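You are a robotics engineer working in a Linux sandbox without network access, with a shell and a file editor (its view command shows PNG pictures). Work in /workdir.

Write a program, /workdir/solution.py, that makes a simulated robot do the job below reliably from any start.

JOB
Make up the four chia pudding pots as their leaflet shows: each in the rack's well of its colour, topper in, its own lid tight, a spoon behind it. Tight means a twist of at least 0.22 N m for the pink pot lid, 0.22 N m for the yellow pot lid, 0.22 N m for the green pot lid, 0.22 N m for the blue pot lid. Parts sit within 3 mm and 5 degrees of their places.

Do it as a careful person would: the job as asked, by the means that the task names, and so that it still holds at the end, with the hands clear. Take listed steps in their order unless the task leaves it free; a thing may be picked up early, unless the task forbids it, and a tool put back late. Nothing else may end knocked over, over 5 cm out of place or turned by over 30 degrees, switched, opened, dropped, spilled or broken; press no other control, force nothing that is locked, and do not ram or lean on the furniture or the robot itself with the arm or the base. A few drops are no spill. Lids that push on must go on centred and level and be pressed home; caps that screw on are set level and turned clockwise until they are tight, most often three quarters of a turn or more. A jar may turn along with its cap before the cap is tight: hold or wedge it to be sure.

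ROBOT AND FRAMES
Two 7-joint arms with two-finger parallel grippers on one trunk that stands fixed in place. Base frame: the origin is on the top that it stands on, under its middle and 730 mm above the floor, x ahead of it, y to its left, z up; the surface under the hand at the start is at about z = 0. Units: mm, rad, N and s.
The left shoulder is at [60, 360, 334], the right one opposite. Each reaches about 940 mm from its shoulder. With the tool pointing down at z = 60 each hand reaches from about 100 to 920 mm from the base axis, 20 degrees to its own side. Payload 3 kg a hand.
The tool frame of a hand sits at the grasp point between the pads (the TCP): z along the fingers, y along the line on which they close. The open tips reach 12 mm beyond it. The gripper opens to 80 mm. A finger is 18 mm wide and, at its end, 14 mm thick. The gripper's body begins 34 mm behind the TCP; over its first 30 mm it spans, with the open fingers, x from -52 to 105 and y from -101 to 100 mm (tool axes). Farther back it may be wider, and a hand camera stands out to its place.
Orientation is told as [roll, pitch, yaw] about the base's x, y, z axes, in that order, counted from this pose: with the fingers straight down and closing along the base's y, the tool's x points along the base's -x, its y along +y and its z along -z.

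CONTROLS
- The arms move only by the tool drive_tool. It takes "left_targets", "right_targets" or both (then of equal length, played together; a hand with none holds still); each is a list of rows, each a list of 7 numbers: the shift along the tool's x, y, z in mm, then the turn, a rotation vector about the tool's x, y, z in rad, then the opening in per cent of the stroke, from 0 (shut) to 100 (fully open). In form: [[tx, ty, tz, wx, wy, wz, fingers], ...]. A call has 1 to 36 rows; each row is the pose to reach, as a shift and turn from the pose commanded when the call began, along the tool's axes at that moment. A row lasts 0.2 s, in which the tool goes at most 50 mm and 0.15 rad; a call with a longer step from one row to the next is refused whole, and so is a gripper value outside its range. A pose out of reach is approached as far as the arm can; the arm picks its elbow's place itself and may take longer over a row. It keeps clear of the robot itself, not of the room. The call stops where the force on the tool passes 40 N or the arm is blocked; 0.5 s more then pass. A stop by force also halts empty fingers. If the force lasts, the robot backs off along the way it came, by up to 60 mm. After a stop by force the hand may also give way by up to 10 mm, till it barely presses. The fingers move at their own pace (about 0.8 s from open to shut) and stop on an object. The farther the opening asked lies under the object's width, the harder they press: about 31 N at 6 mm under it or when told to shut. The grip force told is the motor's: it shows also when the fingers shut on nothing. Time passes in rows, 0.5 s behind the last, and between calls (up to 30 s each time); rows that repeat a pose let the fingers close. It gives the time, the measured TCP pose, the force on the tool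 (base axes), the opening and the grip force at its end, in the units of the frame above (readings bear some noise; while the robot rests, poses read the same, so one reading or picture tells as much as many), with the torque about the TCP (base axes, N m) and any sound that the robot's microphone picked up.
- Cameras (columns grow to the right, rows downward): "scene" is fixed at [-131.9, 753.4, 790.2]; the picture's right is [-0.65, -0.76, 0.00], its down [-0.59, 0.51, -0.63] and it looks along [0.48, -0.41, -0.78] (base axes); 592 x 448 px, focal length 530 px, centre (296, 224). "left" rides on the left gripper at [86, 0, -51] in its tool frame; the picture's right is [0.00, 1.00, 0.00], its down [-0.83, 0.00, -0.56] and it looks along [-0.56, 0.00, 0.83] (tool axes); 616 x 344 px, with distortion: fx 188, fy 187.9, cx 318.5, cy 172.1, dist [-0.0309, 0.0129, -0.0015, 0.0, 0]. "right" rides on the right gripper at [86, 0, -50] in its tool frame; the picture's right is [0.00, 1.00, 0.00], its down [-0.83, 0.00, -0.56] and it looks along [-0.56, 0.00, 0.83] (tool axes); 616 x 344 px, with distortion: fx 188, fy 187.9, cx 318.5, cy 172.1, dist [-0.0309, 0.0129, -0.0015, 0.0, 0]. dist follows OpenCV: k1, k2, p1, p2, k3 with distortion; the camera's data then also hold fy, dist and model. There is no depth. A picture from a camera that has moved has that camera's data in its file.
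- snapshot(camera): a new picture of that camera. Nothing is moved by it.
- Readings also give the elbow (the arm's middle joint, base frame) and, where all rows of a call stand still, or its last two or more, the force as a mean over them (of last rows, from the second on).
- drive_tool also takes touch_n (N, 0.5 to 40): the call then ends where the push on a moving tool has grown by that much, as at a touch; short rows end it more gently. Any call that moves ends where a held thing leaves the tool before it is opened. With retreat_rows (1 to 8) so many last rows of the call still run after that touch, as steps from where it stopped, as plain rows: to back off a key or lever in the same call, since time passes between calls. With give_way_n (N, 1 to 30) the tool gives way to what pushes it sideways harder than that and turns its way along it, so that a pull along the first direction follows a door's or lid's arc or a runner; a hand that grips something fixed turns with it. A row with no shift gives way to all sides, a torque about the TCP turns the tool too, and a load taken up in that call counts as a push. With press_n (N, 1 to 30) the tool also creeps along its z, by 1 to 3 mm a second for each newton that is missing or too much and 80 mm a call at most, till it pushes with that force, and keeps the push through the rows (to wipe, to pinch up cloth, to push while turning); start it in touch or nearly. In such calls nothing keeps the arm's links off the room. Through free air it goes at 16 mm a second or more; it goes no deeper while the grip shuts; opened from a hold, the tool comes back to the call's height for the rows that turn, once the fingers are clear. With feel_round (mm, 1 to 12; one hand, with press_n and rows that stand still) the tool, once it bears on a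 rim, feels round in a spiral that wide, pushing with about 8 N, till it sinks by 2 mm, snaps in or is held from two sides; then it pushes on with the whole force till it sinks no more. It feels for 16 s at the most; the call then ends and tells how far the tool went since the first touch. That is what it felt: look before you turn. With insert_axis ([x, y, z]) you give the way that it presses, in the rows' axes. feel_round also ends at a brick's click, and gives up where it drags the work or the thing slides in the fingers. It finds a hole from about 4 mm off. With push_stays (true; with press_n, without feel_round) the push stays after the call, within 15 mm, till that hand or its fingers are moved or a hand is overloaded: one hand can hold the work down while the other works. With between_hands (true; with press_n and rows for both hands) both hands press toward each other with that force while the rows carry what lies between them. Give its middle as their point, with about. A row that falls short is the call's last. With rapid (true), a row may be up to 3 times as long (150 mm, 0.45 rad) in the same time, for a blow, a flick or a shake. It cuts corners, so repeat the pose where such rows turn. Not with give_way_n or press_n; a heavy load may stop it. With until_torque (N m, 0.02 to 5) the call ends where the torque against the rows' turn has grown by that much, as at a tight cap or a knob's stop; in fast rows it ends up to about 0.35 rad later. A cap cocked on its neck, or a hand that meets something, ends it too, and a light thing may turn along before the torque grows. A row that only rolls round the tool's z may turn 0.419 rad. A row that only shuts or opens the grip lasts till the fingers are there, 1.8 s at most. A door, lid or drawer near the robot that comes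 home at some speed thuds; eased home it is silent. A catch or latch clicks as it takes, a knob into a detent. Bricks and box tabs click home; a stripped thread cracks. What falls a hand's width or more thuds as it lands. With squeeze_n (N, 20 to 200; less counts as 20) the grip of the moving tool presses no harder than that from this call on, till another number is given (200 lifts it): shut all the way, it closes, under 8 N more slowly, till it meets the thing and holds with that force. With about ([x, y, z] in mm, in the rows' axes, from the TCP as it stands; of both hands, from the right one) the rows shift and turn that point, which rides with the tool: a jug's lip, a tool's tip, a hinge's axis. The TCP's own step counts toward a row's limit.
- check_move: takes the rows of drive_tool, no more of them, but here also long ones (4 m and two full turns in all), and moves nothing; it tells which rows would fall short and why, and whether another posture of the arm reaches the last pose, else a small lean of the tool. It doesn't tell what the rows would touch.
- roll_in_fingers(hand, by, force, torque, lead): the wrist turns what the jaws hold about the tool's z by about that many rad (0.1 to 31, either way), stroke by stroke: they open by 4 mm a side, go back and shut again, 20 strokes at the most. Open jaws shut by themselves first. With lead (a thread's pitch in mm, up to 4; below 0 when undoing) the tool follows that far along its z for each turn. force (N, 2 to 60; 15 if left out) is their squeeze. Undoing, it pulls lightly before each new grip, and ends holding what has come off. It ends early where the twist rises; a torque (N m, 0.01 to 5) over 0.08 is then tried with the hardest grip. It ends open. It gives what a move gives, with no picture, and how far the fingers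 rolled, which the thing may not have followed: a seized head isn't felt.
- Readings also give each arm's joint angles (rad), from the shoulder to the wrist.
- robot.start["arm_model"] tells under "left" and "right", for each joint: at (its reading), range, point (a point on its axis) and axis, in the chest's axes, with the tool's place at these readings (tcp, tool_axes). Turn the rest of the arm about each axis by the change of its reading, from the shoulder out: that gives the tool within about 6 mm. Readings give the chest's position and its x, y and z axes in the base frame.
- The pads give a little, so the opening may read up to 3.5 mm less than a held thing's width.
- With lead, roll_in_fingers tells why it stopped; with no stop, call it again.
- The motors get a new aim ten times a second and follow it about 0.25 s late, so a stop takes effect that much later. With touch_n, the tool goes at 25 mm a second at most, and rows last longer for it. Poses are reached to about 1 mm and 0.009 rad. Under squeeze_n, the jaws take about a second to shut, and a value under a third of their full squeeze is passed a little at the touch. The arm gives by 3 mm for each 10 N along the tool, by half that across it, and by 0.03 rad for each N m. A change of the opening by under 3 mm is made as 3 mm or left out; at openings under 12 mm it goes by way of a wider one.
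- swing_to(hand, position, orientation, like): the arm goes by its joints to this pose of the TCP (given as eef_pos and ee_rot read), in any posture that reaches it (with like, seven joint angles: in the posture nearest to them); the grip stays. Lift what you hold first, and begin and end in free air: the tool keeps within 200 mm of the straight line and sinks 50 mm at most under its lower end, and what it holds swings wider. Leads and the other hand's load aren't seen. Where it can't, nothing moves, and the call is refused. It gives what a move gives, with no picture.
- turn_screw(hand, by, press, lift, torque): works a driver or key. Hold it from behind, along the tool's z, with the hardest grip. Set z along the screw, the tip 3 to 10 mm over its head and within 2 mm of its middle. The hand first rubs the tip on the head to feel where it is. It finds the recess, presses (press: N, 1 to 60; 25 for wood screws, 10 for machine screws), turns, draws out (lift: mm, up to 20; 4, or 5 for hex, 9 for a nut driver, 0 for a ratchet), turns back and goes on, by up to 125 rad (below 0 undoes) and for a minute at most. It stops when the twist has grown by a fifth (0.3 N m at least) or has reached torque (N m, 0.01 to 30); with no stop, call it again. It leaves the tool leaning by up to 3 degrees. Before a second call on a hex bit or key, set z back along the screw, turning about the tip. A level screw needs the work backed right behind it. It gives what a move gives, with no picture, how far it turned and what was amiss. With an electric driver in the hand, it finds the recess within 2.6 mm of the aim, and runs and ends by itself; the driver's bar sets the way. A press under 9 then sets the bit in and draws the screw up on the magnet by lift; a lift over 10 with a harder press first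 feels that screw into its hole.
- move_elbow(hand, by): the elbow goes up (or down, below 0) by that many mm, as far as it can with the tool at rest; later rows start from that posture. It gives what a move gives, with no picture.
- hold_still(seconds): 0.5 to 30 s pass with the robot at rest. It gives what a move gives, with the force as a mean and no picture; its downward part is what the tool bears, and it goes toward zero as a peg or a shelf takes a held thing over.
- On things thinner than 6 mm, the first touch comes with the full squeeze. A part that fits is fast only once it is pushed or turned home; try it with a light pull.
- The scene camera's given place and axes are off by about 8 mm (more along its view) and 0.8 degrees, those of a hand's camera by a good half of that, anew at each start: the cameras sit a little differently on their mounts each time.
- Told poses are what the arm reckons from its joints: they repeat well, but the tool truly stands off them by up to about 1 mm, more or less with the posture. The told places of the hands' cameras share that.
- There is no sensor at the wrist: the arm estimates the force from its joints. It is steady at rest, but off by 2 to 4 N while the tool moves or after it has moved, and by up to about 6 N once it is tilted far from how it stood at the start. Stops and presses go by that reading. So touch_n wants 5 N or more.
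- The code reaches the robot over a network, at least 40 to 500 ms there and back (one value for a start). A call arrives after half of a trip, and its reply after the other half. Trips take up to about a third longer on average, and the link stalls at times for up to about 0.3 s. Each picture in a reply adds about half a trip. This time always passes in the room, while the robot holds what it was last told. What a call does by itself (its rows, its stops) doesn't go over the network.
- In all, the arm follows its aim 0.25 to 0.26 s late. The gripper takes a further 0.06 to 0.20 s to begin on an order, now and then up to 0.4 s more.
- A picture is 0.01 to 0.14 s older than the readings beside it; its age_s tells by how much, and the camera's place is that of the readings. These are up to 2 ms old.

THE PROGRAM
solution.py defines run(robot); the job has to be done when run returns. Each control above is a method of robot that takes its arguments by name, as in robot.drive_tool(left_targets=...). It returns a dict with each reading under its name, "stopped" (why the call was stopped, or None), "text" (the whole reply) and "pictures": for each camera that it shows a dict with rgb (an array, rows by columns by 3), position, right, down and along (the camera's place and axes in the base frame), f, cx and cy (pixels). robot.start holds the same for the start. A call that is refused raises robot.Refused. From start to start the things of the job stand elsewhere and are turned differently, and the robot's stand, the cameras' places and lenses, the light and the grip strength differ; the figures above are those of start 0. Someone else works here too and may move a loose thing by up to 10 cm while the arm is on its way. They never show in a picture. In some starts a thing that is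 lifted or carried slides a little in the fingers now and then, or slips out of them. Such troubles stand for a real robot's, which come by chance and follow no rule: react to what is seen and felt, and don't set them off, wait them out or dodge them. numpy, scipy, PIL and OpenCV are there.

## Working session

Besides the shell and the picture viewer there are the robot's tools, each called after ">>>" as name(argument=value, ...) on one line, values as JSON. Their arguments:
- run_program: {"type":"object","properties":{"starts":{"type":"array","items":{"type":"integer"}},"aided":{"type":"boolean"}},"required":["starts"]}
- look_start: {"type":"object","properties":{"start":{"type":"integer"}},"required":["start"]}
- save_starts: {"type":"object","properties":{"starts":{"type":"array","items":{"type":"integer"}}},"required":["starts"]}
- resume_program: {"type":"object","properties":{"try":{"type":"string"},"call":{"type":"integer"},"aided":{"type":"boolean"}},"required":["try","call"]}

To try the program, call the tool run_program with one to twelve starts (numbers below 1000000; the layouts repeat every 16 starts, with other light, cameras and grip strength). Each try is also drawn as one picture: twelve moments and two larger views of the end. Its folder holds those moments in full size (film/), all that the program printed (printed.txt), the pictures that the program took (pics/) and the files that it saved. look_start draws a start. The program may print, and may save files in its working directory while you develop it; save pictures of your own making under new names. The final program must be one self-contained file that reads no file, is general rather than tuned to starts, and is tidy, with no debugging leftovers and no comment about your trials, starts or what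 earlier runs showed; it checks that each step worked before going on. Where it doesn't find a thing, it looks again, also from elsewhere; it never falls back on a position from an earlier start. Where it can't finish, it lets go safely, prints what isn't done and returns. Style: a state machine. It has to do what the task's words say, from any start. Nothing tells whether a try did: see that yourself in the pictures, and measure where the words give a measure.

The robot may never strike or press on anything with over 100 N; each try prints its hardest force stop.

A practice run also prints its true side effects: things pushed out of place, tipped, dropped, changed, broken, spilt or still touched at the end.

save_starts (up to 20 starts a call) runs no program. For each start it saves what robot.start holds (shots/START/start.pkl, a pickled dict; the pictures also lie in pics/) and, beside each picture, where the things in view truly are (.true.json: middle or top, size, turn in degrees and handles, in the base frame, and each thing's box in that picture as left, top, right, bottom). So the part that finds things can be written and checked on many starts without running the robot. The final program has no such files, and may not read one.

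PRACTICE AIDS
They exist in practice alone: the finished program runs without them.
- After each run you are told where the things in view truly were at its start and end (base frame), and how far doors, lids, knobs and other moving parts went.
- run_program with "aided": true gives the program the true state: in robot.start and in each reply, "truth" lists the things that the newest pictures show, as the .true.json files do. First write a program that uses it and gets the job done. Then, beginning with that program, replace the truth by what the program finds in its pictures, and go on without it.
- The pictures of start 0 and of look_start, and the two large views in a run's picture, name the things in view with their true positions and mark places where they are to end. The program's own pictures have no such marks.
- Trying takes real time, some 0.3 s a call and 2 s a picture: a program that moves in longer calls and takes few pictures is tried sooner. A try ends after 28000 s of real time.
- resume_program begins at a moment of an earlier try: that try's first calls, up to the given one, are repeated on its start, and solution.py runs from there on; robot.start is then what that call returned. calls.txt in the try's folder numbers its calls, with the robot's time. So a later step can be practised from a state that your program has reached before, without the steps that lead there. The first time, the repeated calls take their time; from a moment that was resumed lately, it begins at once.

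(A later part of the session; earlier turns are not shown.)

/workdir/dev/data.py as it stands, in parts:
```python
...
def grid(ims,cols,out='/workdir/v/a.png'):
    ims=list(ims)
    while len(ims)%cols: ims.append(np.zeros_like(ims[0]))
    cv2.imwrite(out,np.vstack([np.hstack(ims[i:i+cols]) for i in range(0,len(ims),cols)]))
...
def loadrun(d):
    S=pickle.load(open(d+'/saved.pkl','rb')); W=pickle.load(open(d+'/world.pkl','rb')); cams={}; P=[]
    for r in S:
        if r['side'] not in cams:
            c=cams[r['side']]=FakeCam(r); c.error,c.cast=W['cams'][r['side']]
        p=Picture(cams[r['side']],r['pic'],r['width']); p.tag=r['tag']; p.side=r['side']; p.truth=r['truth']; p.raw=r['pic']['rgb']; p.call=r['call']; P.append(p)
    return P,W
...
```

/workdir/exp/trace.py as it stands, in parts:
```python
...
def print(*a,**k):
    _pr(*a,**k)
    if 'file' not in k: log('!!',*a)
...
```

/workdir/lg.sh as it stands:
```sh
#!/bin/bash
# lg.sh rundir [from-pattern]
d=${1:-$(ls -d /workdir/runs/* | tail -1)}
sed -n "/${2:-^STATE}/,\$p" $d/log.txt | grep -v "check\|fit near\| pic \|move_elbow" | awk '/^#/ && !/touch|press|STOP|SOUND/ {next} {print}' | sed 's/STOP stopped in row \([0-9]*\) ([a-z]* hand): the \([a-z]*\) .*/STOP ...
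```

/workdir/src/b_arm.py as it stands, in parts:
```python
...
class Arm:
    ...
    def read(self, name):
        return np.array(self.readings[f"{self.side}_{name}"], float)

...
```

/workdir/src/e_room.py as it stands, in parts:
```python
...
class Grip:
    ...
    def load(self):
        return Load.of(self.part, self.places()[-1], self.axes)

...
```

```bash
cd /workdir && cat src/c_sight.py; cat dev/data.py
```

```text
# ---------------------------------------------------------------------------------------------
# Pictures
# ---------------------------------------------------------------------------------------------

# Hue ranges (degrees) and least strengths of the colours, in the plane of log(R/G) and log(B/G).
HUES = {"pink": (11, 50, 0.22), "yellow": (-100, -71, 0.55), "green": (-170, -110, 0.25),
        "blue": (105, 160, 0.25), "red": (-14, 11, 0.45), "brown": (-70, -30, 0.17)}


def look_up(image, pixels):
    """The image's values at pixels (an array of any shape, by 2), interpolated."""
    flat = pixels.reshape(-1, 2).astype(np.float32)
    padded = np.zeros((len(flat) // 512 + 1, 512, 2), np.float32)
    padded.reshape(-1, 2)[:len(flat)] = flat
    values = cv2.remap(image, padded, None, cv2.INTER_LINEAR, borderMode=cv2.BORDER_REPLICATE)
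    return values.reshape(-1, *image.shape[2:])[:len(flat)].reshape(pixels.shape[:-1] + image.shape[2:])


def told_pose(data):
    return vec(*data["position"]), np.array([data["right"], data["down"], data["along"]], float).T


class Camera:
    """A hand's camera: its told seat on the tool, the error of that seat, and its colour cast."""

    def __init__(self, arm):
        self.arm = arm
        place, axes = told_pose(arm.robot.start["pictures"][arm.side])
        self.seat = arm.axes.T @ (place - arm.place), arm.axes.T @ axes
        self.error = np.zeros(6)
        self.cast = np.zeros(2)

    def snap(self):
        data = self.arm.robot.snapshot(camera=self.arm.side)["pictures"][self.arm.side]
        return Picture(self, data, self.arm.width)


class Picture:
    def __init__(self, camera, data, opening):
        self.camera, self.opening = camera, opening
        self.told_place, self.told_axes = told_pose(data)
        self.tool_axes = self.told_axes @ camera.seat[1].T
        self.tool_place = self.told_place - self.tool_axes @ camera.seat[0]
        self.focal = vec(data["f"], data.get("fy", data["f"]))
        self.centre = vec(data["cx"], data["cy"])
        self.distortion = vec(*data.get("dist", np.zeros(5)))
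        self.rgb = cv2.GaussianBlur(np.asarray(data["rgb"], np.float32), (0, 0), 0.6)
        self.renew()

    @property
    def eye(self):
        return self.told_place + self.told_axes @ self.camera.error[:3]

    def project(self, points, error=None):
        """Pixels of points; those behind the camera or far to its side land outside the picture."""
        error = self.camera.error if error is None else error
        local = (points - self.told_place - self.told_axes @ error[:3]) @ (self.told_axes @ rot_vec(error[3:]))
        depth = np.maximum(local[..., 2], np.hypot(local[..., 0], local[..., 1]) / 2.6 + 1e-6)
        x, y = local[..., 0] / depth, local[..., 1] / depth
        k1, k2, p1, p2, k3 = self.distortion
        r2 = x * x + y * y
        gain = 1 + r2 * (k1 + r2 * (k2 + r2 * k3))
        return self.centre + self.focal * np.stack([x * gain + 2 * p1 * x * y + p2 * (r2 + 2 * x * x),
                                                    y * gain + p1 * (r2 + 2 * y * y) + 2 * p2 * x * y], -1)

    def hide(self, points):
        """Leave out of account the part of the picture that a convex body covers."""
        hull = cv2.convexHull(self.project(points).round().astype(np.int32))
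        cv2.fillConvexPoly(self.clear, hull, 0)
        cv2.polylines(self.clear, [hull], True, 0, 5 if self.camera.error.any() else 25)

    def renew(self):
        """Begin afresh with the camera as it is now known, leaving out only the hand."""
        self.shades = {}
        self.clear = np.zeros(self.rgb.shape[:2], np.float32)
        self.clear[3:-24, 3:-3] = 1
        for side in (-1, 1):
            for joint in FINGER_PARTS:
                corners = np.array([(x, side * (self.opening / 2 + y), z) for x in (-12, 12) for y, z in joint])
                self.hide(self.tool_place + corners @ self.tool_axes.T)

    def sample(self, image, points):
        """An image's values at those of some points that are in view."""
        pixels = self.project(points)
        return look_up(image, pixels)[look_up(self.clear, pixels) > 0.9]

    def chroma(self):
        if "chroma" not in self.shades:
            logs = np.log(self.rgb + 4)
            self.shades["chroma"] = logs[..., [0, 2]] - logs[..., [1]] - self.camera.cast.astype(np.float32)
        return self.shades["chroma"]

    def shade(self, name):
        """A map, from 0 to 1, of how well each pixel shows a colour."""
        if name not in self.shades:
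            red, blue = np.moveaxis(self.chroma(), -1, 0)
            strength = np.hypot(red, blue)
            if name == "grey":
                shade = 1 - ramp(strength, 0.2, 0.2)
            elif name == "slate":
                shade = ramp(blue - red, -0.05, 0.4) * ramp(-strength, -0.45, 0.2)
            elif name == "light":
                shade = np.log(self.rgb.min(-1) + 4) / math.log(260)
            else:
                low, high, least = HUES[name]
                hue = np.degrees(np.arctan2(blue, red))
                shade = ramp(hue, low, 6) * ramp(-hue, -high, 6) * ramp(strength, least, 0.12)
            self.shades[name] = shade.astype(np.float32)
        return self.shades[name]

    def edges_near(self, pixels, normals, cue, reach):
        """Along each normal, the way to the edge at which the cue ends, and whether there is one."""
        step, side = 0.5, 4
        ways = np.arange(-reach - step * side, reach + step * (side + 0.5), step)
        probes = pixels[:, None] + normals[:, None] * ways[None, :, None]
        colours = look_up(self.rgb, probes)
        inner, here, outer = slice(None, -2 * side), slice(side, -side), slice(2 * side, None)
        if cue == "white":
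            level = colours.min(-1)
            slope = np.maximum(-np.gradient(level, step, axis=1), 0)[:, here]
            gate = ramp(slope / (level.max(1, keepdims=True) + 10), 0.04, 0.04)
            gate *= look_up(self.shade("grey"), probes)[:, 2:-2 * side + 2] * 0.7 + 0.3
        elif cue == "ridge":
            level = colours.min(-1)
            slope = np.maximum(level[:, here] - (level[:, inner] + level[:, outer]) / 2, 0)
            gate = ramp((level[:, here] - np.maximum(level[:, inner], level[:, outer])) / (level[:, here] + 10), 0.02, 0.08)
            gate *= look_up(self.shade("grey"), probes)[:, here] * 0.7 + 0.3
        else:
            slope = np.linalg.norm(np.gradient(colours, step, axis=1), axis=-1)[:, here]
            if cue == "any":
                gate = ramp(slope / (colours.max((1, 2))[:, None] + 10), 0.05, 0.05)
            else:
                shade = look_up(self.shade(cue), probes)
                gate = np.maximum(shade[:, inner] - shade[:, outer], 0)
        peaks = np.zeros_like(slope)
        peaks[:, 1:-1] = (slope[:, 1:-1] >= slope[:, :-2]) & (slope[:, 1:-1] > slope[:, 2:])
        merit = peaks * gate * np.sqrt(slope) * (1 - 0.5 * (ways[here] / reach) ** 2)
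        rows, best = np.arange(len(pixels)), np.clip(merit.argmax(1), 1, merit.shape[1] - 2)
        before, top, after = slope[rows, best - 1], slope[rows, best], slope[rows, best + 1]
        fine = np.clip((after - before) / (2 * (2 * top - before - after) + 1e-6), -0.5, 0.5)
        return ways[here][best] + step * fine, (merit[rows, best] > 0) & (gate[rows, best] > 0.25)


# ---------------------------------------------------------------------------------------------
# Fitting shapes to pictures
# ---------------------------------------------------------------------------------------------

@dataclass
class Edge:
    """Points of an outline, the way it runs, the side on which its cue is seen, and that cue."""
    points: np.ndarray
    along: np.ndarray
    inward: np.ndarray
    cue: str

    def where(self, keep):
        return Edge(self.points[keep], self.along[keep], self.inward[keep], self.cue)

    def moved(self, shift):
        return Edge(self.points + shift, self.along, self.inward, self.cue)


@dataclass
class Fit:
    place: np.ndarray
    axes: np.ndarray
    support: float
    count: int
    camera_error: np.ndarray

    def holds(self, support, count=20):
        return self.support >= support and self.count >= count

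    @property
    def tilt(self):
        return math.acos(np.clip(self.axes[2, 2], -1, 1))


def trace(outline, picture, place, axes, error, reach):
    """Find a shape's outline near where it is expected: points, pixels found, normals, number sought."""
    points, found, normals, sought = [np.zeros((0, 3))], [np.zeros((0, 2))], [np.zeros((0, 2))], 0
    for edge in outline(axes.T @ (picture.eye - place)):
        pixels, ahead, inside = (picture.project(place + (edge.points + shift) @ axes.T, error)
                                 for shift in (0, 0.2 * edge.along, 0.2 * edge.inward))
        normal = (ahead - pixels)[:, ::-1] * (1, -1)
        normal /= np.linalg.norm(normal, axis=1, keepdims=True) + 1e-9
        normal *= np.where((normal * (inside - pixels)).sum(1, keepdims=True) > 0, -1, 1)
        seen = look_up(picture.clear, pixels) > 0.5
        if seen.any():
            way, good = picture.edges_near(pixels[seen], normal[seen], edge.cue, reach)
            points.append(edge.points[seen][good])
            found.append((pixels[seen] + way[:, None] * normal[seen])[good])
            normals.append(normal[seen][good])
            sought += seen.sum()
    return np.vstack(points), np.vstack(found), np.vstack(normals), sought


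def fit_shape(outline, pictures, place, axes, spread, reaches=(6, 4, 2.5, 2), yaw=0.0, calibrate=False):
    """Fit a shape's pose, and on request the camera's error, to the edges in some pictures.

    spread tells how far the shape may be from the guess, in the base's axes turned by yaw: along
    x, y and z, then in its turns about these.
    """
    sigmas = np.concatenate([spread, vec(6, 6, 6, 0.012, 0.012, 0.012) * calibrate])
    free, frame = np.flatnonzero(sigmas), rot_z(yaw)

    def state(values, picture):
        change = values * sigmas
        return place + frame @ change[:3], rot_vec(frame @ change[3:6]) @ axes, picture.camera.error + change[6:]

    def misses(values):
        parts = []
        for picture, (points, found, normals, _) in zip(pictures, traces):
            at, turned, error = state(values, picture)
            parts.append(((picture.project(at + points @ turned.T, error) - found) * normals).sum(1))
        return np.concatenate(parts)

    values = np.zeros(12)
    for reach in reaches:
        traces = [trace(outline, picture, *state(values, picture), reach) for picture in pictures]
        for scale in (reach / 3, reach / 4, reach / 5):
            miss = misses(values)
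            slopes = np.array([(misses(values + 1e-3 * np.eye(12)[k]) - miss) / 1e-3 for k in free])
            weighted = slopes / (1 + (miss / scale) ** 2)
            values[free] -= np.linalg.solve(weighted @ slopes.T + np.eye(len(free)), weighted @ miss + values[free])
    close = int((np.abs(misses(values)) < 0.8).sum())
    at, turned, error = state(values, pictures[-1])
    return Fit(at, turned, close / max(sum(t[3] for t in traces), 1), close, error)


def search(shape, pictures, centre, half_size, z=0.0, count=4):
    """The poses, best first, in which a shape's template matches the pictures seen as plans."""
    cell, band, rim = 2.0, 5.0, 190.0 if len(shape.turns) > 1 else 40.0
    xs, ys = (np.arange(-half - rim, half + rim + 1, cell) + middle for half, middle in zip(half_size, centre))
    ground = np.stack([*np.meshgrid(xs, ys, indexing="ij"), np.full((len(xs), len(ys)), z)], -1)
    around = np.stack(np.meshgrid(*[np.arange(-rim, rim + 1, cell)] * 2, indexing="ij"), -1)
    plans, scores = {}, []
    for turn in shape.turns:
        score = 0
        for cue, height, outside in shape.template(*np.moveaxis(around @ rot_z(turn)[:2, :2], -1, 0)):
            if (cue, height) not in plans:
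                plans[cue, height] = mean_plan(pictures, cue, ground + height * UP)
            inner, outer = (outside < 0) & (outside > -band), (outside >= 0) & (outside < band)
            score += cv2.filter2D(plans[cue, height], -1, inner / inner.sum() - outer / outer.sum())
        scores.append(score)
    skip = int(rim / cell)
    scores, ground = np.array(scores)[:, skip:-skip, skip:-skip], ground[skip:-skip, skip:-skip]
    best = scores.max(0)
    peaks = np.argwhere((best == ndimage.maximum_filter(best, 15)) & (best > 0.01))
    peaks = sorted(map(tuple, peaks), key=lambda peak: -best[peak])[:count]
    return [(ground[i, j], rot_z(shape.turns[scores[:, i, j].argmax()])) for i, j in peaks]


def mean_plan(pictures, cue, points):
    """A cue's mean at level points over the pictures that show them, the nearer counting more."""
    total = weights = 0
    for picture in pictures:
        pixels = picture.project(points)
        weight = look_up(picture.clear, pixels) * (300 / np.linalg.norm(points - picture.eye, axis=-1)) ** 2
        total, weights = total + weight * look_up(picture.shade(cue), pixels), weights + weight
    return (total / (weights + 1e-6)).astype(np.float32)


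import sys,glob,pickle,importlib,types,os
import numpy as np, cv2
src=''.join(open(f).read() for f in sorted(glob.glob('/workdir/src/*.py')))
exec(compile(src,'sol','exec'))
class FakeCam:
    def __init__(s,rec):
        place,axes=told_pose(rec['pic']); s.seat=rec['axes'].T@(place-rec['place']),rec['axes'].T@axes
        s.error=np.zeros(6); s.cast=np.zeros(2)
def load(d):
    S=pickle.load(open(d+'/saved.pkl','rb')); cams={}; P=[]
    for r in S:
        c=cams.setdefault(r['side'],FakeCam(r)); p=Picture(c,r['pic'],r['width']); p.tag=r['tag']; p.side=r['side']; p.truth=r['truth']; p.raw=r['pic']['rgb']; P.append(p)
    return cams,P
def alltruth(P):
    T={}
    for p in P:
        for t in p.truth: T[(t['name'],)+tuple(int(round(v/8)) for v in t['centre'][:2])]=t
    out=[]
    for t in T.values():
        if not any(o['name']==t['name'] and np.hypot(*(np.array(o['centre'])-t['centre'])[:2])<8 for o in out): out.append(t)
    return out
def draw(p,outline,f,box=None,z=3,reach=2):
    pts,found,nrm,n=trace(outline,p,f.place,f.axes,p.camera.error,reach)
    E=np.vstack([p.project(f.place+e.points@f.axes.T) for e in outline(f.axes.T@(p.eye-f.place))])
    if box is None:
        c=(E.min(0)+E.max(0))/2; h=(E.max(0)-E.min(0)).max()/2+8; box=(c[0]-h,c[1]-h,2*h,2*h); z=z/(2*h)
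    M=np.array([[z,0,-box[0]*z],[0,z,-box[1]*z]],float)
    im=cv2.warpAffine(p.raw[...,::-1].copy(),M,(int(round(box[2]*z)),int(round(box[3]*z))),flags=cv2.INTER_CUBIC)
    im=(255*(im/255.)**.75).astype(np.uint8)
    for A,col in ((E,(0,0,255)),(found,(0,255,255))):
        for q in A: cv2.circle(im,tuple(int(v) for v in np.clip((M@[*q,1])*16,-1e5,1e5)),16,col,-1,cv2.LINE_AA,4)
    return im[::-1,::-1].copy()
def grid(ims,cols,out='/workdir/v/a.png'):
    ims=list(ims)
    while len(ims)%cols: ims.append(np.zeros_like(ims[0]))
    cv2.imwrite(out,np.vstack([np.hstack(ims[i:i+cols]) for i in range(0,len(ims),cols)]))
def ready(d):
    cams,P=load(d); T=alltruth(P); rack=Rack(); rk=[t for t in T if 'rack' in t['name']][0]
    rack.place=at_height(rk['centre'],0); rack.axes=rot_z(rad(rk['yaw']+90))
    for s in cams:
        ps=[p for p in P if p.side==s]
        f=fit_shape(rack.outline,ps,rack.place,rack.axes,rack.spread,(10,8,6,4,3,2,2),calibrate=True); cams[s].error=f.camera_error
        pts=rack.point(np.array([(x,y,RAIL_TOP) for x in (37,41,45) for y in np.r_[-110:-60:5,-25:26:5,60:110:5]]))
        cams[s].cast=np.median(np.vstack([look_up(p.chroma(),p.project(pts))[look_up(p.clear,p.project(pts))>.9] for p in ps]),0)
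    for p in P: p.renew()
    return P,T,rack
def loadrun(d):
    S=pickle.load(open(d+'/saved.pkl','rb')); W=pickle.load(open(d+'/world.pkl','rb')); cams={}; P=[]
    for r in S:
        if r['side'] not in cams:
            c=cams[r['side']]=FakeCam(r); c.error,c.cast=W['cams'][r['side']]
        p=Picture(cams[r['side']],r['pic'],r['width']); p.tag=r['tag']; p.side=r['side']; p.truth=r['truth']; p.raw=r['pic']['rgb']; p.call=r['call']; P.append(p)
    return P,W
def crop(p,point,half,size=400,gamma=.75):
    c=p.project(np.array(point,float)); z=size/(2*half); M=np.array([[z,0,-(c[0]-half)*z],[0,z,-(c[1]-half)*z]])
    im=cv2.warpAffine(p.raw[...,::-1].copy(),M,(size,size),flags=cv2.INTER_CUBIC)
    return (255*(im/255.)**gamma).astype(np.uint8)[::-1,::-1].copy()
```

```bash
cd /workdir && ls runs | tail -8; ls runs/032_start1002; ls shots | head -30; ls dev exp; python3 - <<'E'
import json,glob
for s in range(16):
    T={}
    for f in glob.glob(f'shots/{s}/**/*.true.json',recursive=True):
        d=json.load(open(f))
        d=d if isinstance(d,list) else d.get('things',d)
        for t in d: T[(t['name'],round(t.get('centre',t.get('middle',t.get('top')))[0]))]=t
    if s==0: print(list(T.values())[0])
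    print(s,'; '.join('%s(%d,%d,%d)'%(t['name'].replace('chia pudding ','').replace('pot lid','L'),*t['centre']) for t in sorted(T.values(),key=lambda t:t['name']) if not any(k in t['name'] for k in('spoon','topper','pot')) ))
E
```

```text
027_start1001
028_start1001
029_start1001
030_start1001
031_start1001
031_start1002
032_start1001
032_start1002
calls.txt
film
film.png
fits.pkl
log.txt
pics
printed.txt
saved.pkl
solution.py
states.pkl
world.pkl
0
1
10
11
12
13
14
15
2
3
4
5
6
7
8
9
dev:
base.py
camerr.pkl
col.py
data.py
kin.py
t_comb.py
t_comb2.py
t_dims.py
t_find.py
t_leaf.py
t_obj.py
t_plan.py
t_probe.py
t_rack.py
vz.py

exp:
blob.py
e1.py
e2.py
e3.py
e30.py
e31.py
e32.py
e33.py
e34.py
e35.py
e4.py
e5.py
trace.py
util.py
{'name': 'white pot rack', 'centre': [323.0, 250.0, 20.0], 'size': [340.0, 102.0, 40.0], 'yaw': -90.0, 'tilt': 0, 'foot_top_z': [0.0, 40.0], 'box': [13, -13, 341, 71]}
0 
1 pudding leaflet(629,150,89)
2 pudding leaflet(583,11,89)
3 
4 
5 
6 
7 silver pole(363,-310,80)
8 
9 
10 
11 
12 
13 
14 
15 
```

```bash
cd /workdir && W=150 ./lg.sh runs/032_start1002 | tail -70
```

```text
   fit granola topper [307.2 392.8  70.8] d [-0.3 -0.4 -0.5] tilt 0.2 sup 0.92 n 66
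STATE 297
== fetch pink lid on
   approach left [118.  633.6   0. ] cost 6 yaw 80 lean 16
   fit pink lid [118.  634.4   0. ] d [0.  0.8 0. ] tilt 0.0 sup 0.77 n 88
#304 l8 t488 [118.1 634.5  20.6] [79.8 16.1] F [ 1.4 -1.7  0.3] Mz 0.17 w79.9 touch_n=7.0
== insert pink lid on
   fit pink lid [308.7 480.1 141.1] d [-0.1  0.4 -0.7] tilt 0.0 sup 0.76 n 88
   measure_load [-6.1  0.4 20.2] lean 16.6
   fit rack [322.9 349.9  -0.3] d [ 0.6 -0.3 -0.3] tilt 0.0 sup 0.67 n 331
   aim [308.4 478.9  77.2]
#313 l8 t500 [308.2 478.6  97.9] [40.2 16.4] F [-0.8 -2.2  0.4] Mz 0.24 w58.0 touch_n=7.0 STOP force
   short_of -0.4
   fit pink lid [308.3 478.7  77.1] d [-0.2 -0.2  0.1] tilt 0.8 sup 0.82 n 122
STATE 316
== tighten pink lid tight
   hover_for left lean 16 93 -> -42
   fit pink lid [308.2 478.1  77.3] d [-0.3 -0.8  0.3] tilt 0.3 sup 0.73 n 108
#323 l8 t513 [308.3 478.1  96.8] [93.2 15.8] F [-1.1 -2.8  1. ] Mz 0.15 w70.2 touch_n=7.0
#325 l6 t516 [308.7 478.3  96.7] [93.3 15.8] F [-3.5 -5.  13.7] Mz 0.23 w58.7 press_n=10.0
#326 l19 t522 [308.4 479.   95.3] [-41.8  15.7] F [-2.   0.1  8.4] Mz 0.21 w58.7 until_torque=0.3 press_n=10.0
#331 l6 t533 [308.9 478.5  91.6] [92.8 15.7] F [-5.4 -3.6 28.6] Mz 0.00 w58.7 press_n=30.0
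#332 l19 t535 [308.6 478.8  90.2] [73.3 15.6] F [ 0.5 -1.8 -2.2] Mz 0.03 w58.7 until_torque=0.3 press_n=30.0 STOP torque
   fit pink lid [309.4 479.5  75.2] d [ 1.2  1.3 -0. ] tilt 0.2 sup 0.74 n 109
!! pink lid tight: the pink lid has not come down tight
== recover pink lid tight
   fit pink lid [309.2 479.5  76. ] d [1.  1.3 0.7] tilt 0.6 sup 0.86 n 197
== look_round pink lid tight
   fit rack [323.  349.6   0. ] d [-3.  -0.4  0. ] tilt 0.0 sup 0.59 n 439
   fit rack [521.4 741.    0. ] d [ 1.4 -1.   0. ] tilt 0.0 sup 0.12 n 86
   fit rack [322.8 349.5   0. ] d [-0.2 -0.   0. ] tilt 0.0 sup 0.64 n 1917
   fit spoon comb [448.4 356.2   0. ] d [-1.6  0.2  0. ] tilt 0.0 sup 0.91 n 480
   fit spoon comb [451.6 403.9   0. ] d [-0.4  1.9  0. ] tilt 0.0 sup 0.67 n 365
   fit yellow lid [126.7 204.2   0. ] d [0.7 0.2 0. ] tilt 0.0 sup 0.84 n 499
   fit green lid [553.3  27.9   0. ] d [-0.7 -0.1  0. ] tilt 0.0 sup 0.90 n 217
   fit blue lid [468.9 658.7   0. ] d [0.9 0.7 0. ] tilt 0.0 sup 0.87 n 356
STATE 363
== fetch yellow lid on
   approach right [126.7 204.2   0. ] cost 11 yaw 250 lean 16
   fit yellow lid [126.8 203.8   0. ] d [ 0.1 -0.4  0. ] tilt 0.0 sup 0.94 n 106
#393 r8 t623 [126.4 204.1  20.5] [-110.3   16. ] F [0.7 2.  1.2] Mz -0.08 w79.9 touch_n=7.0
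== insert yellow lid on
   fit yellow lid [308.  392.5 142.6] d [0.3 2.5 0.3] tilt 0.0 sup 0.80 n 90
   measure_load [-3.5 -0.5 20.1] lean 16.1
   fit rack [322.6 349.1   0.2] d [-0.2 -0.4  0.2] tilt 0.0 sup 0.72 n 232
   aim [307.7 392.2  77.3]
#405 r8 t636 [306.3 391.2 117.6] [-120.1   16.4] F [0.1 1.2 0.7] Mz -0.24 w58.3 touch_n=7.0 STOP force
   short_of 20.0
#406 r2 t646 [304.9 393.6 104.8] [-119.7   15.3] F [0.4 2.5 1.4] Mz -0.15 w58.3 feel_round=3 press_n=10.0 STOP stopped in row 2 (right hand): it sank 
     []
   short_of 7.2
#407 r2 t653 [308.4 391.9  98. ] [-119.8   15. ] F [-1.4  2.   0.1] Mz -0.14 w58.3 feel_round=3 press_n=10.0 STOP stopped in row 2 (right hand): it sa
     []
   short_of 0.4
   fit yellow lid [308.2 392.   78. ] d [ 0.5 -0.2  1. ] tilt 0.0 sup 0.94 n 139
STATE 410
== tighten yellow lid tight
   hover_for right lean 8 264 -> 222
   fit yellow lid [308.4 392.5  78.1] d [0.7 0.3 1.1] tilt 0.2 sup 0.95 n 141
#428 r8 t669 [307.9 392.4  95.9] [-95.6   7.9] F [0.  1.2 1.1] Mz -0.11 w70.2 touch_n=7.0
#430 r6 t672 [308.8 393.1  95.7] [-95.2   7.9] F [-0.4  0.2  9.7] Mz -0.16 w58.0 press_n=10.0
#431 r6 t674 [308.6 393.5  95.2] [-137.8    8. ] F [1.2 0.  9. ] Mz -0.23 w58.0 until_torque=0.3 press_n=10.0
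#436 r6 t683 [308.7 393.5  89.4] [-95.7   9.1] F [-1.9 -5.8 29.5] Mz -0.20 w58.0 press_n=30.0
#437 r6 t686 [308.1 394.5  85.4] [-138.1    8.9] F [-0.5 -0.3  1.6] Mz -0.08 w58.0 until_torque=0.3 press_n=30.0 STOP torque
!! yellow lid tight: the right arm cannot go on
== recover yellow lid tight
!! yellow lid tight: the right arm cannot go on
== finish yellow lid tight
!! Not done: pink lid tight; spoon behind the pink pot; spoon facing the pink pot; yellow lid tight; spoon behind the yellow pot; spoon facing the yel
!! yellow lid tight: the right arm cannot go on
```

```bash
cd /workdir && grep -n "^#32[0-9]\|^#33[0-6]\|^#42[5-9]\|^#43\|^#44" runs/032_start1002/log.txt | cut -c1-200; cat runs/032_start1002/printed.txt | tail -5 | cut -c1-300; head -c 1500 runs/032_start1002/calls.txt
```

```text
53:#44 r36 t107 [ 525.7 -484.3  322.1] [25.2  3.4] F [-0.2  2.2 -1. ] Mz 0.01 w79.9
426:#320 l2 t508 [307.9 478.9 124.6] [92.8 16.1] F [-0.8 -1.7  0.1] Mz 0.21 w70.2
427:#321 l2 t509 [308.6 477.8 124.7] [93.3 16. ] F [-1.  -1.1 -0.2] Mz 0.25 w70.2
428:#322 l2 t510 [308.6 478.1 125.7] [92.7 16. ] F [-0.9 -1.3  0. ] Mz 0.16 w70.2
429:#323 l8 t513 [308.3 478.1  96.8] [93.2 15.8] F [-1.1 -2.8  1. ] Mz 0.15 w70.2 touch_n=7.0
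430:#324 l2 t514 [308.2 478.1  96.8] [93.2 15.8] F [-1.1 -2.7  1.1] Mz 0.14 w58.7
431:#325 l6 t516 [308.7 478.3  96.7] [93.3 15.8] F [-3.5 -5.  13.7] Mz 0.23 w58.7 press_n=10.0
432:#326 l19 t522 [308.4 479.   95.3] [-41.8  15.7] F [-2.   0.1  8.4] Mz 0.21 w58.7 until_torque=0.3 press_n=10.0
433:#327 l2 t522 [308.3 478.9  95.3] [-41.8  15.7] F [-1.4  0.8  5.1] Mz 0.22 w58.7
434:#328 l2 t524 [308.3 479.   95.3] [-41.9  15.7] F [-0.6 -1.  -1.2] Mz 0.19 w70.6
435:#329 l26 t530 [307.5 477.3  93.3] [92.9 15.9] F [-0.2 -1.2  0. ] Mz 0.05 w70.6
436:#330 l2 t532 [307.6 477.4  93.3] [92.7 15.9] F [ 0.1 -1.   0.3] Mz 0.05 w58.7
437:#331 l6 t533 [308.9 478.5  91.6] [92.8 15.7] F [-5.4 -3.6 28.6] Mz 0.00 w58.7 press_n=30.0
438:#332 l19 t535 [308.6 478.8  90.2] [73.3 15.6] F [ 0.5 -1.8 -2.2] Mz 0.03 w58.7 until_torque=0.3 press_n=30.0 STOP stopped in row 4 (left hand): the torque grew by the amount asked; the commanded p
439:#333 l2 t536 [308.6 478.9  90. ] [73.4 15.6] F [ 0.1 -1.7 -2.4] Mz 0.02 w70.9
440:#334 l3 t538 [308.3 478.7 134.7] [73.4 15.6] F [-0.3 -1.6 -1.4] Mz 0.06 w70.9
441:#335 pic 49
445:#336 l2 t539 [308.5 478.7 134.7] [73.4 15.6] F [-0.3 -1.6 -1.3] Mz 0.06 w70.9
549:#425 move_elbow t666 [0.744, 1.157, 0.888, 1.108, -0.869, 1.089, -3.035] [245.1, -103.1, 413.1] None
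551:#426 pic 59
553:#427 r2 t667 [308.2 392.6 124.3] [-95.6   7.9] F [-0.4  1.7  0.3] Mz -0.11 w70.2
554:#428 r8 t669 [307.9 392.4  95.9] [-95.6   7.9] F [0.  1.2 1.1] Mz -0.11 w70.2 touch_n=7.0
555:#429 r2 t671 [308.3 392.4  95.8] [-95.3   8.1] F [0.3 2.6 1.2] Mz -0.17 w58.0
556:#430 r6 t672 [308.8 393.1  95.7] [-95.2   7.9] F [-0.4  0.2  9.7] Mz -0.16 w58.0 press_n=10.0
557:#431 r6 t674 [308.6 393.5  95.2] [-137.8    8. ] F [1.2 0.  9. ] Mz -0.23 w58.0 until_torque=0.3 press_n=10.0
558:#432 r2 t675 [308.6 393.5  95.2] [-137.8    8. ] F [1.2 0.7 7.3] Mz -0.25 w58.0
559:#433 r2 t677 [308.7 393.4  95.2] [-137.7    7.9] F [ 1.1  1.5 -0.1] Mz -0.23 w70.9
560:#434 r10 t680 [307.8 391.9  90.6] [-95.7   8.2] F [-0.6  2.4  0.4] Mz -0.28 w70.9
561:#435 r2 t681 [307.9 391.9  90.7] [-95.7   8.2] F [-0.3  2.3  0.2] Mz -0.29 w58.3
562:#436 r6 t683 [308.7 393.5  89.4] [-95.7   9.1] F [-1.9 -5.8 29.5] Mz -0.20 w58.0 press_n=30.0
563:#437 r6 t686 [308.1 394.5  85.4] [-138.1    8.9] F [-0.5 -0.3  1.6] Mz -0.08 w58.0 until_torque=0.3 press_n=30.0 STOP stopped in row 6 (right hand): the torque grew by the amount asked; the comman
564:#438 r2 t688 [308.1 394.5  85.3] [-138.1    8.9] F [ 0.3  1.7 -0.6] Mz -0.10 w70.9
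565:#439 r3 t690 [309.  394.3 107.4] [-138.1    8.9] F [-0.2  3.   1. ] Mz -0.26 w70.9
568:#440 r2 t690 [308.8 394.3 107.3] [-138.1    8.9] F [-0.2  3.   1. ] Mz -0.26 w70.9
569:#441 r3 t691 [308.8 394.3 107.3] [-138.1    8.9] F [-0.1  3.   0.9] Mz -0.28 w70.9
573:#442 check right hand would fall short: row 1, 2 (row 1: the arm would meet the other arm; short by 26.0 mm and 0.0 rad; another posture of the arm reaches the last pose)
574:#443 check right hand would fall short: row 1, 2 (row 1: the arm would meet the other arm; short by 55.0 mm and 0.0 rad; another posture of the arm reaches the last pose)
575:#444 check right hand would fall short: row 1, 2 (row 1: the arm would meet the other arm; short by 75.0 mm and 0.0 rad; another posture of the arm reaches the last pose)
576:#445 r6 t694 [308.8 394.3 107.3] [-138.1    8.9] F [-0.1  3.   1. ] Mz -0.26 w70.9
pink lid tight: the pink lid has not come down tight
yellow lid tight: the right arm cannot go on
yellow lid tight: the right arm cannot go on
Not done: pink lid tight; spoon behind the pink pot; spoon facing the pink pot; yellow lid tight; spoon behind the yellow pot; spoon facing the yellow pot; green lid on; green lid tight; spoon behind the green pot; spoon facing the green pot; blue lid on; blue lid tight; spoon behind the blue pot; s
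yellow lid tight: the right arm cannot go on
1 0.1 s check_move
2 3.3 s drive_tool
3 3.4 s check_move
4 6.2 s drive_tool
5 6.3 s snapshot
6 6.5 s check_move
7 9.2 s drive_tool
8 9.3 s snapshot
9 9.5 s check_move
10 17.3 s drive_tool
11 18.5 s drive_tool
12 19.8 s move_elbow
13 19.9 s check_move
14 23.1 s drive_tool
15 23.2 s snapshot
16 23.4 s check_move
17 26.1 s drive_tool
18 26.2 s snapshot
19 30.8 s check_move
20 36.0 s drive_tool
21 36.0 s snapshot
22 36.2 s check_move
23 41.4 s drive_tool
24 41.5 s snapshot
25 41.7 s check_move
26 45.7 s drive_tool
27 45.8 s snapshot
28 46.6 s check_move
29 50.2 s drive_tool
30 50.4 s check_move
31 58.1 s drive_tool
32 61.1 s drive_tool
33 62.1 s move_elbow
34 62.2 s snapshot
35 62.4 s check_move
36 66.4 s drive_tool
37 67.8 s move_elbow
38 67.8 s snapshot
39 68.0 s check_move
40 72.5 s drive_tool
41 73.4 s move_elbow
42 73.5 s snapshot
43 99.3 s check_move
44 107.1 s drive_tool
45 110.8 s drive_tool
46 111.0 s check_move
47 114.6 s drive_tool
48 114.7 s snapshot
49 114.8 s check_move
50 118.0 s drive_tool
51 118.1 s snapshot
52 121.4 s check_move
53 126.6 s drive_tool
54 127.5 s move_elbow
55 127.9 s check_move
56 128.0 s snapshot
57 129.8 s drive_tool
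58 132.0 s drive_tool
59 133.4 s drive_tool
60 134.8 s drive_tool
61 135.2 s check_move
62 140.6 s drive_tool
63 140.7 s snapshot
64 141.9 s drive_tool
65 143.8 s drive_tool
66 145.0 s drive_tool
67 146.2 s drive_tool
68 146.3 s snapshot
69 149.8 s check_move
70 153.8 s drive_tool
71 154.2 s check_move
72 154.3 s snapshot
73 156.2 
```

```bash
cd /workdir && python3 - <<'E'
import json,glob
for s in range(16):
    T={}
    for f in glob.glob(f'shots/{s}/**/*.true.json',recursive=True):
        d=json.load(open(f))
        d=d if isinstance(d,list) else d.get('things',d)
        for t in d: T[(t['name'],round(t['centre'][0]))]=t
    if s==0: print(sorted({t['name'] for t in T.values()}))
    L=[t for t in T.values()]
    g=lambda k:' '.join('(%d,%d)'%tuple(t['centre'][:2]) for t in sorted(L,key=lambda t:t['name']) if k(t['name']))
    print(s,'rack',g(lambda n:'rack' in n),'pots',g(lambda n:n.endswith('pot')),'lids',g(lambda n:n.endswith('lid')),'top',g(lambda n:'topper' in n),'comb',g(lambda n:'comb' in n))
    print('    ',' '.join('%s(%d,%d,h%d)'%(t['name'],*t['centre'][:2],t['foot_top_z'][1]) for t in L if not any(k in t['name'] for k in('rack','topper','comb','spoon')) and not t['name'].endswith(('pot','lid'))))
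E
```

```text
['bamboo spoon', 'blue pot lid', 'blue pudding pot', 'granola topper', 'green pot lid', 'green pudding pot', 'grey spoon comb', 'pink pot lid', 'pink pudding pot', 'strawberry topper', 'white pot rack', 'yellow pudding pot']
0 rack (323,250) pots (429,97) (310,547) (370,-64) (442,415) lids (460,560) (506,-87) (100,504) top (213,480) (323,11) (345,470) comb (455,250)
     
1 rack (334,148) pots (478,-68) (377,461) (390,-167) (449,326) lids (554,466) (470,-173) (198,465) top (195,371) (347,-84) (227,295) comb 
     pudding leaflet(629,150,h178)
2 rack (272,51) pots (436,-142) (300,-273) (399,185) lids (431,360) (458,-279) (161,250) (199,-205) top (345,-196) (151,137) comb (405,50)
     pudding leaflet(583,11,h178)
3 rack (323,150) pots (460,-54) (326,476) (320,-150) (478,306) lids (445,406) (514,-184) (193,431) (230,-91) top (164,242) (384,-67) (201,332) comb 
     
4 rack (323,350) pots (444,184) (341,666) (392,34) (484,493) lids (499,51) (152,626) (185,243) top (128,526) (353,135) (108,161) (363,590) comb 
     
5 rack (323,50) pots (424,-115) (347,357) (360,-259) (494,216) lids (552,-267) (233,368) (219,-96) top (186,226) (330,-174) (154,-242) (325,285) comb 
     
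6 rack (314,152) pots (501,-45) (393,454) (346,-153) (491,304) lids (477,-152) (212,469) (164,-46) top (181,267) (330,-73) (169,-140) (313,403) comb 
     
7 rack (273,100) pots (436,-60) (306,407) (407,286) lids (506,378) (473,-194) (180,381) (106,-8) top (72,212) (313,-120) (89,-203) comb 
     silver pole(363,-310,h139)
8 rack (323,250) pots (453,60) (427,444) (333,-55) (499,389) lids (548,-56) (99,513) (195,131) top (209,349) (365,27) (139,-22) (343,480) comb 
     
9 rack (323,350) pots (492,148) (327,662) (393,56) (473,572) lids (555,43) (176,628) (184,216) top (161,510) (332,136) (95,103) (321,572) comb 
     
10 rack (323,350) pots (462,134) (365,651) (345,40) (500,568) lids (468,659) (554,29) (127,205) top (174,485) (361,118) (141,47) (232,578) comb 
     
11 rack (323,50) pots (441,-111) (306,354) (399,-269) (483,208) lids (482,-194) (180,259) (185,-93) top (214,127) (336,-167) (299,-242) (370,268) comb 
     
12 rack (336,51) pots (462,-135) (347,352) (381,-257) (483,253) lids (504,-256) (193,352) (206,-96) top (184,194) (319,-165) (133,-224) (329,271) comb 
     
13 rack (334,347) pots (488,185) (366,673) (330,36) (457,559) lids (544,618) (498,11) (218,541) (185,162) top (397,117) (119,66) (363,576) comb 
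     
14 rack (323,350) pots (457,195) (368,661) (331,32) (465,571) lids (524,76) (141,664) (137,176) top (180,489) (330,110) (149,45) (209,572) comb 
     
15 rack (300,50) pots (443,-121) (324,363) (325,-255) (415,266) lids (505,-279) (220,345) (185,-146) top (134,144) (343,-172) (177,-263) (327,276) comb 
     
```

View /workdir/runs/032_start1002/film.png

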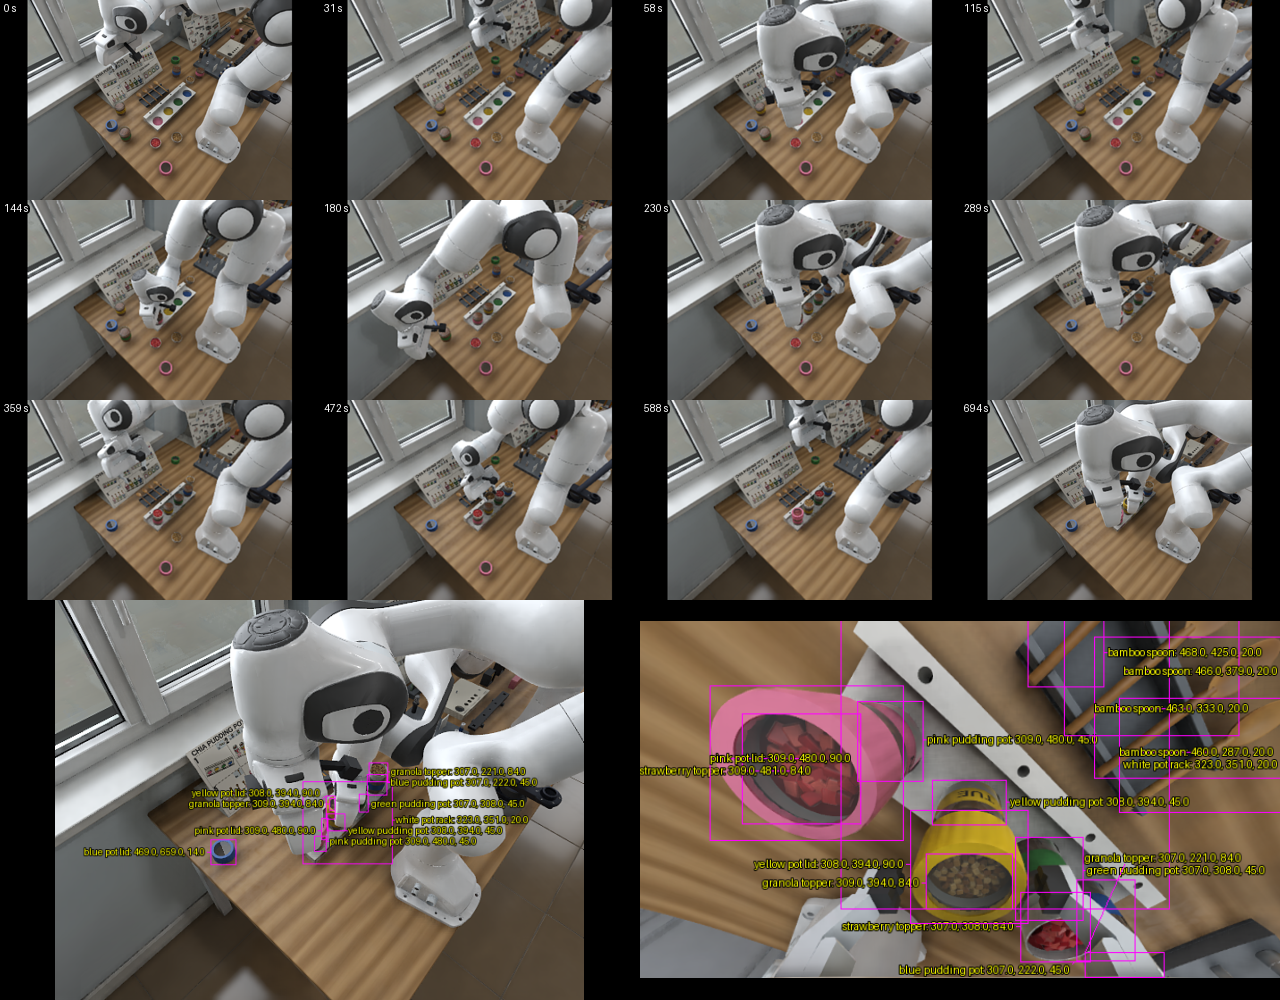

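```bash
cd /workdir && grep -n "^#[0-9]* r\|== \|approach" runs/032_start1002/log.txt | awk '/^[0-9]*:#/ && / r[0-9] / {next} {print}' | cut -c1-75 | tail -62; cat dev/t_plan.py
```

```text
31:#40 r17 t72 [342.9 359.8 179.8] [-176.7   10.2] F [0.  1.5 0.4] Mz -0.29
53:#44 r36 t107 [ 525.7 -484.3  322.1] [25.2  3.4] F [-0.2  2.2 -1. ] Mz 0.
54:#45 r16 t111 [ 221.1 -637.4  400.5] [-59.8  -0. ] F [0.5 1.2 0.1] Mz -0.
61:== fetch pink pot in its well
64:   approach left [344.6  39.2   0. ] cost 6 yaw 290 lean 16
71:== insert pink pot in its well
87:== fetch yellow pot in its well
89:   approach left [501.  567.6   0. ] cost 13 yaw 110 lean 24
96:== insert yellow pot in its well
114:== fetch green pot in its well
116:   approach left [365.5 650.9   0. ] cost 9 yaw 40 lean 24
123:== insert green pot in its well
141:== fetch blue pot in its well
143:#108 r36 t215 [510.6  54.8 174.7] [41.8  0.1] F [-0.4  1.5 -0.5] Mz -0.
146:   approach right [461.6 133.4   0. ] cost 0 yaw 50 lean 0
153:== insert blue pot in its well
172:== fetch topper in the pink pot
173:#129 r36 t247 [ 316.2 -609.   367.3] [-43.9  -0.3] F [0.6 1.5 0. ] Mz -
177:   approach left [232.3 577.3   0. ] cost 6 yaw 60 lean 16
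184:== insert topper in the pink pot
202:== fetch topper in the yellow pot
204:#153 r36 t285 [422.8  59.3 150.8] [60.4  7.4] F [-0.3  1.5  1.1] Mz -0.
216:   approach right [361.1 117.2   0. ] cost 7 yaw 70 lean 8
223:== insert topper in the yellow pot
243:== recover topper in the yellow pot
250:#197 r36 t322 [ 322.4 -599.5  360.2] [-40.5   1. ] F [-0.2  1.7 -0.7] M
258:== look_round topper in the yellow pot
260:#209 r23 t339 [ 390.9 -130.1  339.5] [-0.3 33.8] F [-0.7  1.8  0.8] Mz 
263:#213 r11 t343 [389.5 129.8 338.8] [ 0.  34.1] F [-1.3  2.1 -0.4] Mz 0.0
266:#217 r36 t353 [ 256.8 -630.8  396.6] [-56.7   1.7] F [-0.2  1.3 -0.1] M
294:== fetch topper in the green pot
296:#236 r36 t395 [254.3  -4.9 166.2] [53.9 -0. ] F [0.  1.2 0. ] Mz -0.08 
299:   approach right [141.7  47.7   0. ] cost 0 yaw 70 lean 0
306:== insert topper in the green pot
307:#246 r11 t409 [309.2 306.3 153.9] [69.8 -0.1] F [-1.2  1.  -0.8] Mz -0.
328:== fetch topper in the blue pot
331:   approach right [361.5 117.8   0. ] cost 0 yaw 60 lean 0
338:== insert topper in the blue pot
360:== fetch topper in the yellow pot
361:#277 r36 t451 [ 317.4 -609.3  371.2] [-43.8   0.1] F [-0.2  2.4  0.2] M
366:   approach left [175.1 484.7   0. ] cost 19 yaw 100 lean 48
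373:== insert topper in the yellow pot
393:== fetch pink lid on
396:   approach left [118.  633.6   0. ] cost 6 yaw 80 lean 16
403:== insert pink lid on
421:== tighten pink lid tight
444:== recover pink lid tight
452:== look_round pink lid tight
455:#348 r23 t554 [ 390.1 -129.6  340.6] [-0.1 34. ] F [-0.4  3.   0.8] Mz 
458:#352 r11 t558 [389.8 129.2 340.4] [-0.2 34. ] F [-0.1  1.9 -0.4] Mz 0.0
461:#356 r36 t568 [ 258.2 -629.9  398.1] [-56.9   1.6] F [-1.4  1.4  0.3] M
476:== fetch yellow lid on
493:#382 r36 t606 [ 481.5 -338.9  282.3] [75.8  7.1] F [ 0.3  1.9 -0.3] Mz 
494:#383 r36 t614 [261.5 125.5 161. ] [-145.1   14.1] F [-0.1  1.1 -0.2] Mz
495:#384 r11 t617 [120.8 187.1 112.9] [-110.2   16.3] F [-0.6  1.2  0.9] Mz
501:   approach right [126.7 204.2   0. ] cost 11 yaw 250 lean 16
508:== insert yellow lid on
513:#401 r16 t633 [308.1 392.3 163. ] [-120.    15.9] F [ 0.2  1.3 -0.9] Mz
535:== tighten yellow lid tight
560:#434 r10 t680 [307.8 391.9  90.6] [-95.7   8.2] F [-0.6  2.4  0.4] Mz -
567:== recover yellow lid tight
571:== finish yellow lid tight
exec(open('/workdir/dev/data.py').read())
import json,time
class Rb: pass
for s in map(int,sys.argv[1:] or range(16)):
    rb=Rb(); rb.start=pickle.load(open(f'shots/{s}/start.pkl','rb')); arms=[Arm(rb,'left'),Arm(rb,'right')]
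    T=[]
    for f in glob.glob(f'shots/{s}/pics/*.true.json'):
        d=json.load(open(f)); T+=d if isinstance(d,list) else d.get('things',d)
    T=list({(t['name'],tuple(t['centre'])):t for t in T}.values())
    room=Room(arms); rk=[t for t in T if 'rack' in t['name']][0]; room.rack.place=at_height(rk['centre'],0); room.comb.place=room.rack.place+(125,0,0)
    for t in T:
        n=t['name']; c=Pot if 'pudding' in n else Lid if 'lid' in n else Topper if 'topper' in n else None
        if c: p=c(n,n.split()[0]); p.place=at_height(t['centre'],0); room.parts.append(p)
    out=[]; t0=time.time(); inwell={c:[] for c in COLOURS}
    for cls in (Pot,Topper,Lid):
        for c in COLOURS:
            ps=[p for p in room.parts if type(p) is cls and p.kind in (c,TOPPING[c]) and p.place[2]==0]
            if not ps: out.append('-'); continue
            p=ps[0]; seat=at_height(room.rack.point(room.rack.well(c)),p.seat)
            g=round_grips(room,arms,p,seat,inwell[c])
            out.append('%s%d:%d'%(g[0].arm.side[0],round(math.degrees(g[0].lean)),g[0].cost) if g else 'NONE%s'%p.place[:2])
            if g and g[0].cost>25: out[-1]+=str(p.place[:2])
            p.place=seat; inwell[c].append(p)
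    print(s,int(rk['centre'][1]),' '.join(out),'%.0fs'%(time.time()-t0))
```

```bash
cd /workdir && ls runs/032_start1002/film; python3 - <<'E'
import cv2,glob,numpy as np
fs=sorted(glob.glob('runs/032_start1002/film/*'))
ims=[cv2.imread(f) for f in fs]; print([i.shape for i in ims][:2])
ims=[i[0:200,250:570] for i in ims[:12]]
cv2.imwrite('v/a.png',np.vstack([np.hstack(ims[i:i+4]) for i in (0,4,8)]))
E
```

```text
00_0s.png
01_31s.png
02_58s.png
03_115s.png
04_144s.png
05_180s.png
06_230s.png
07_289s.png
08_359s.png
09_472s.png
10_588s.png
11_694s.png
[(400, 640, 3), (400, 640, 3)]
```

View /workdir/v/a.png

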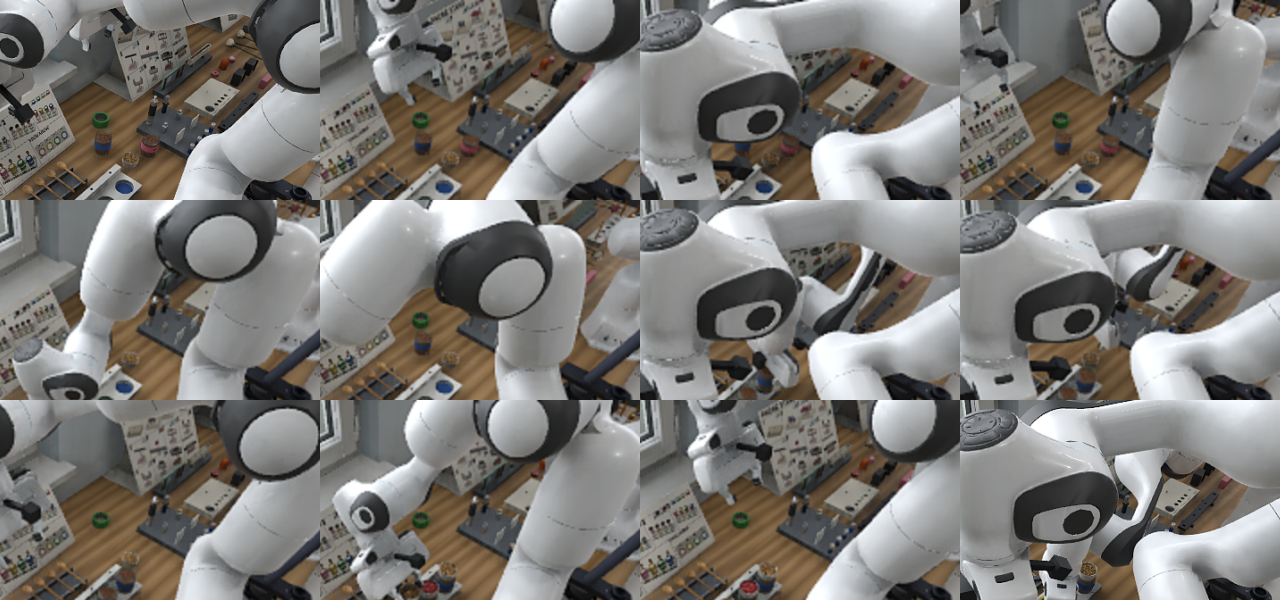

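```bash
cd /workdir && cat > /tmp/v1.py <<'E'
exec(open('/workdir/dev/data.py').read())
P,W=loadrun('runs/032_start1002')
ps=[p for p in P if p.side=='right' and abs(p.tool_place[1]+130)<5 and abs(p.tool_place[2]-340)<5]
print([p.call for p in ps])
grid([p.raw[::-1,::-1,::-1] for p in ps],2)
c=W['clutter'].astype(float); top=(c<0).sum(2)*10
for i in range(90,30,-3): print(int(-100+10*i),''.join('%d'%(top[i,j]//20) if top[i,j] else '.' for j in range(149,-1,-2)))
E
python3 /tmp/v1.py
```

```text
[5, 211, 350]
800 999999999999999999999999999999999999999999999999999999999999999999999999999
770 999999999999999999999999999999999999999999999999999999999999999999999999999
740 999999999999999999999999999999999999999999999999999999999999999999999999999
710 999999999999999999999999999999999999999999999999999999999999999999999999999
680 999999999......9999999999999999999999..................99999999999999999999
650 999999999......3999999999999999999999..................99999991999999999199
620 999999999.......999999919990999999999..................99999999999999939999
590 999999999.......469999991999999999996..................99999999999995999999
560 999999999.......235799993999999999864..................79999999999999..9975
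530 999999999......................................................999999997343
500 999999999................................................399969969999865333
470 9....0299................................................999999999987666321
440 9..............................................0...........................
410 9.............................................376765431...............10...
380 9.............................................376543321..66665643221.......
350 9.............................................377654321..87765543221.......
320 9.............................................376543321..97765543221..77654
290 9.............................................376544321..77765543221......0
260 9.............................................378784321....................
230 9.............................................333333321.45454555433211..544
```

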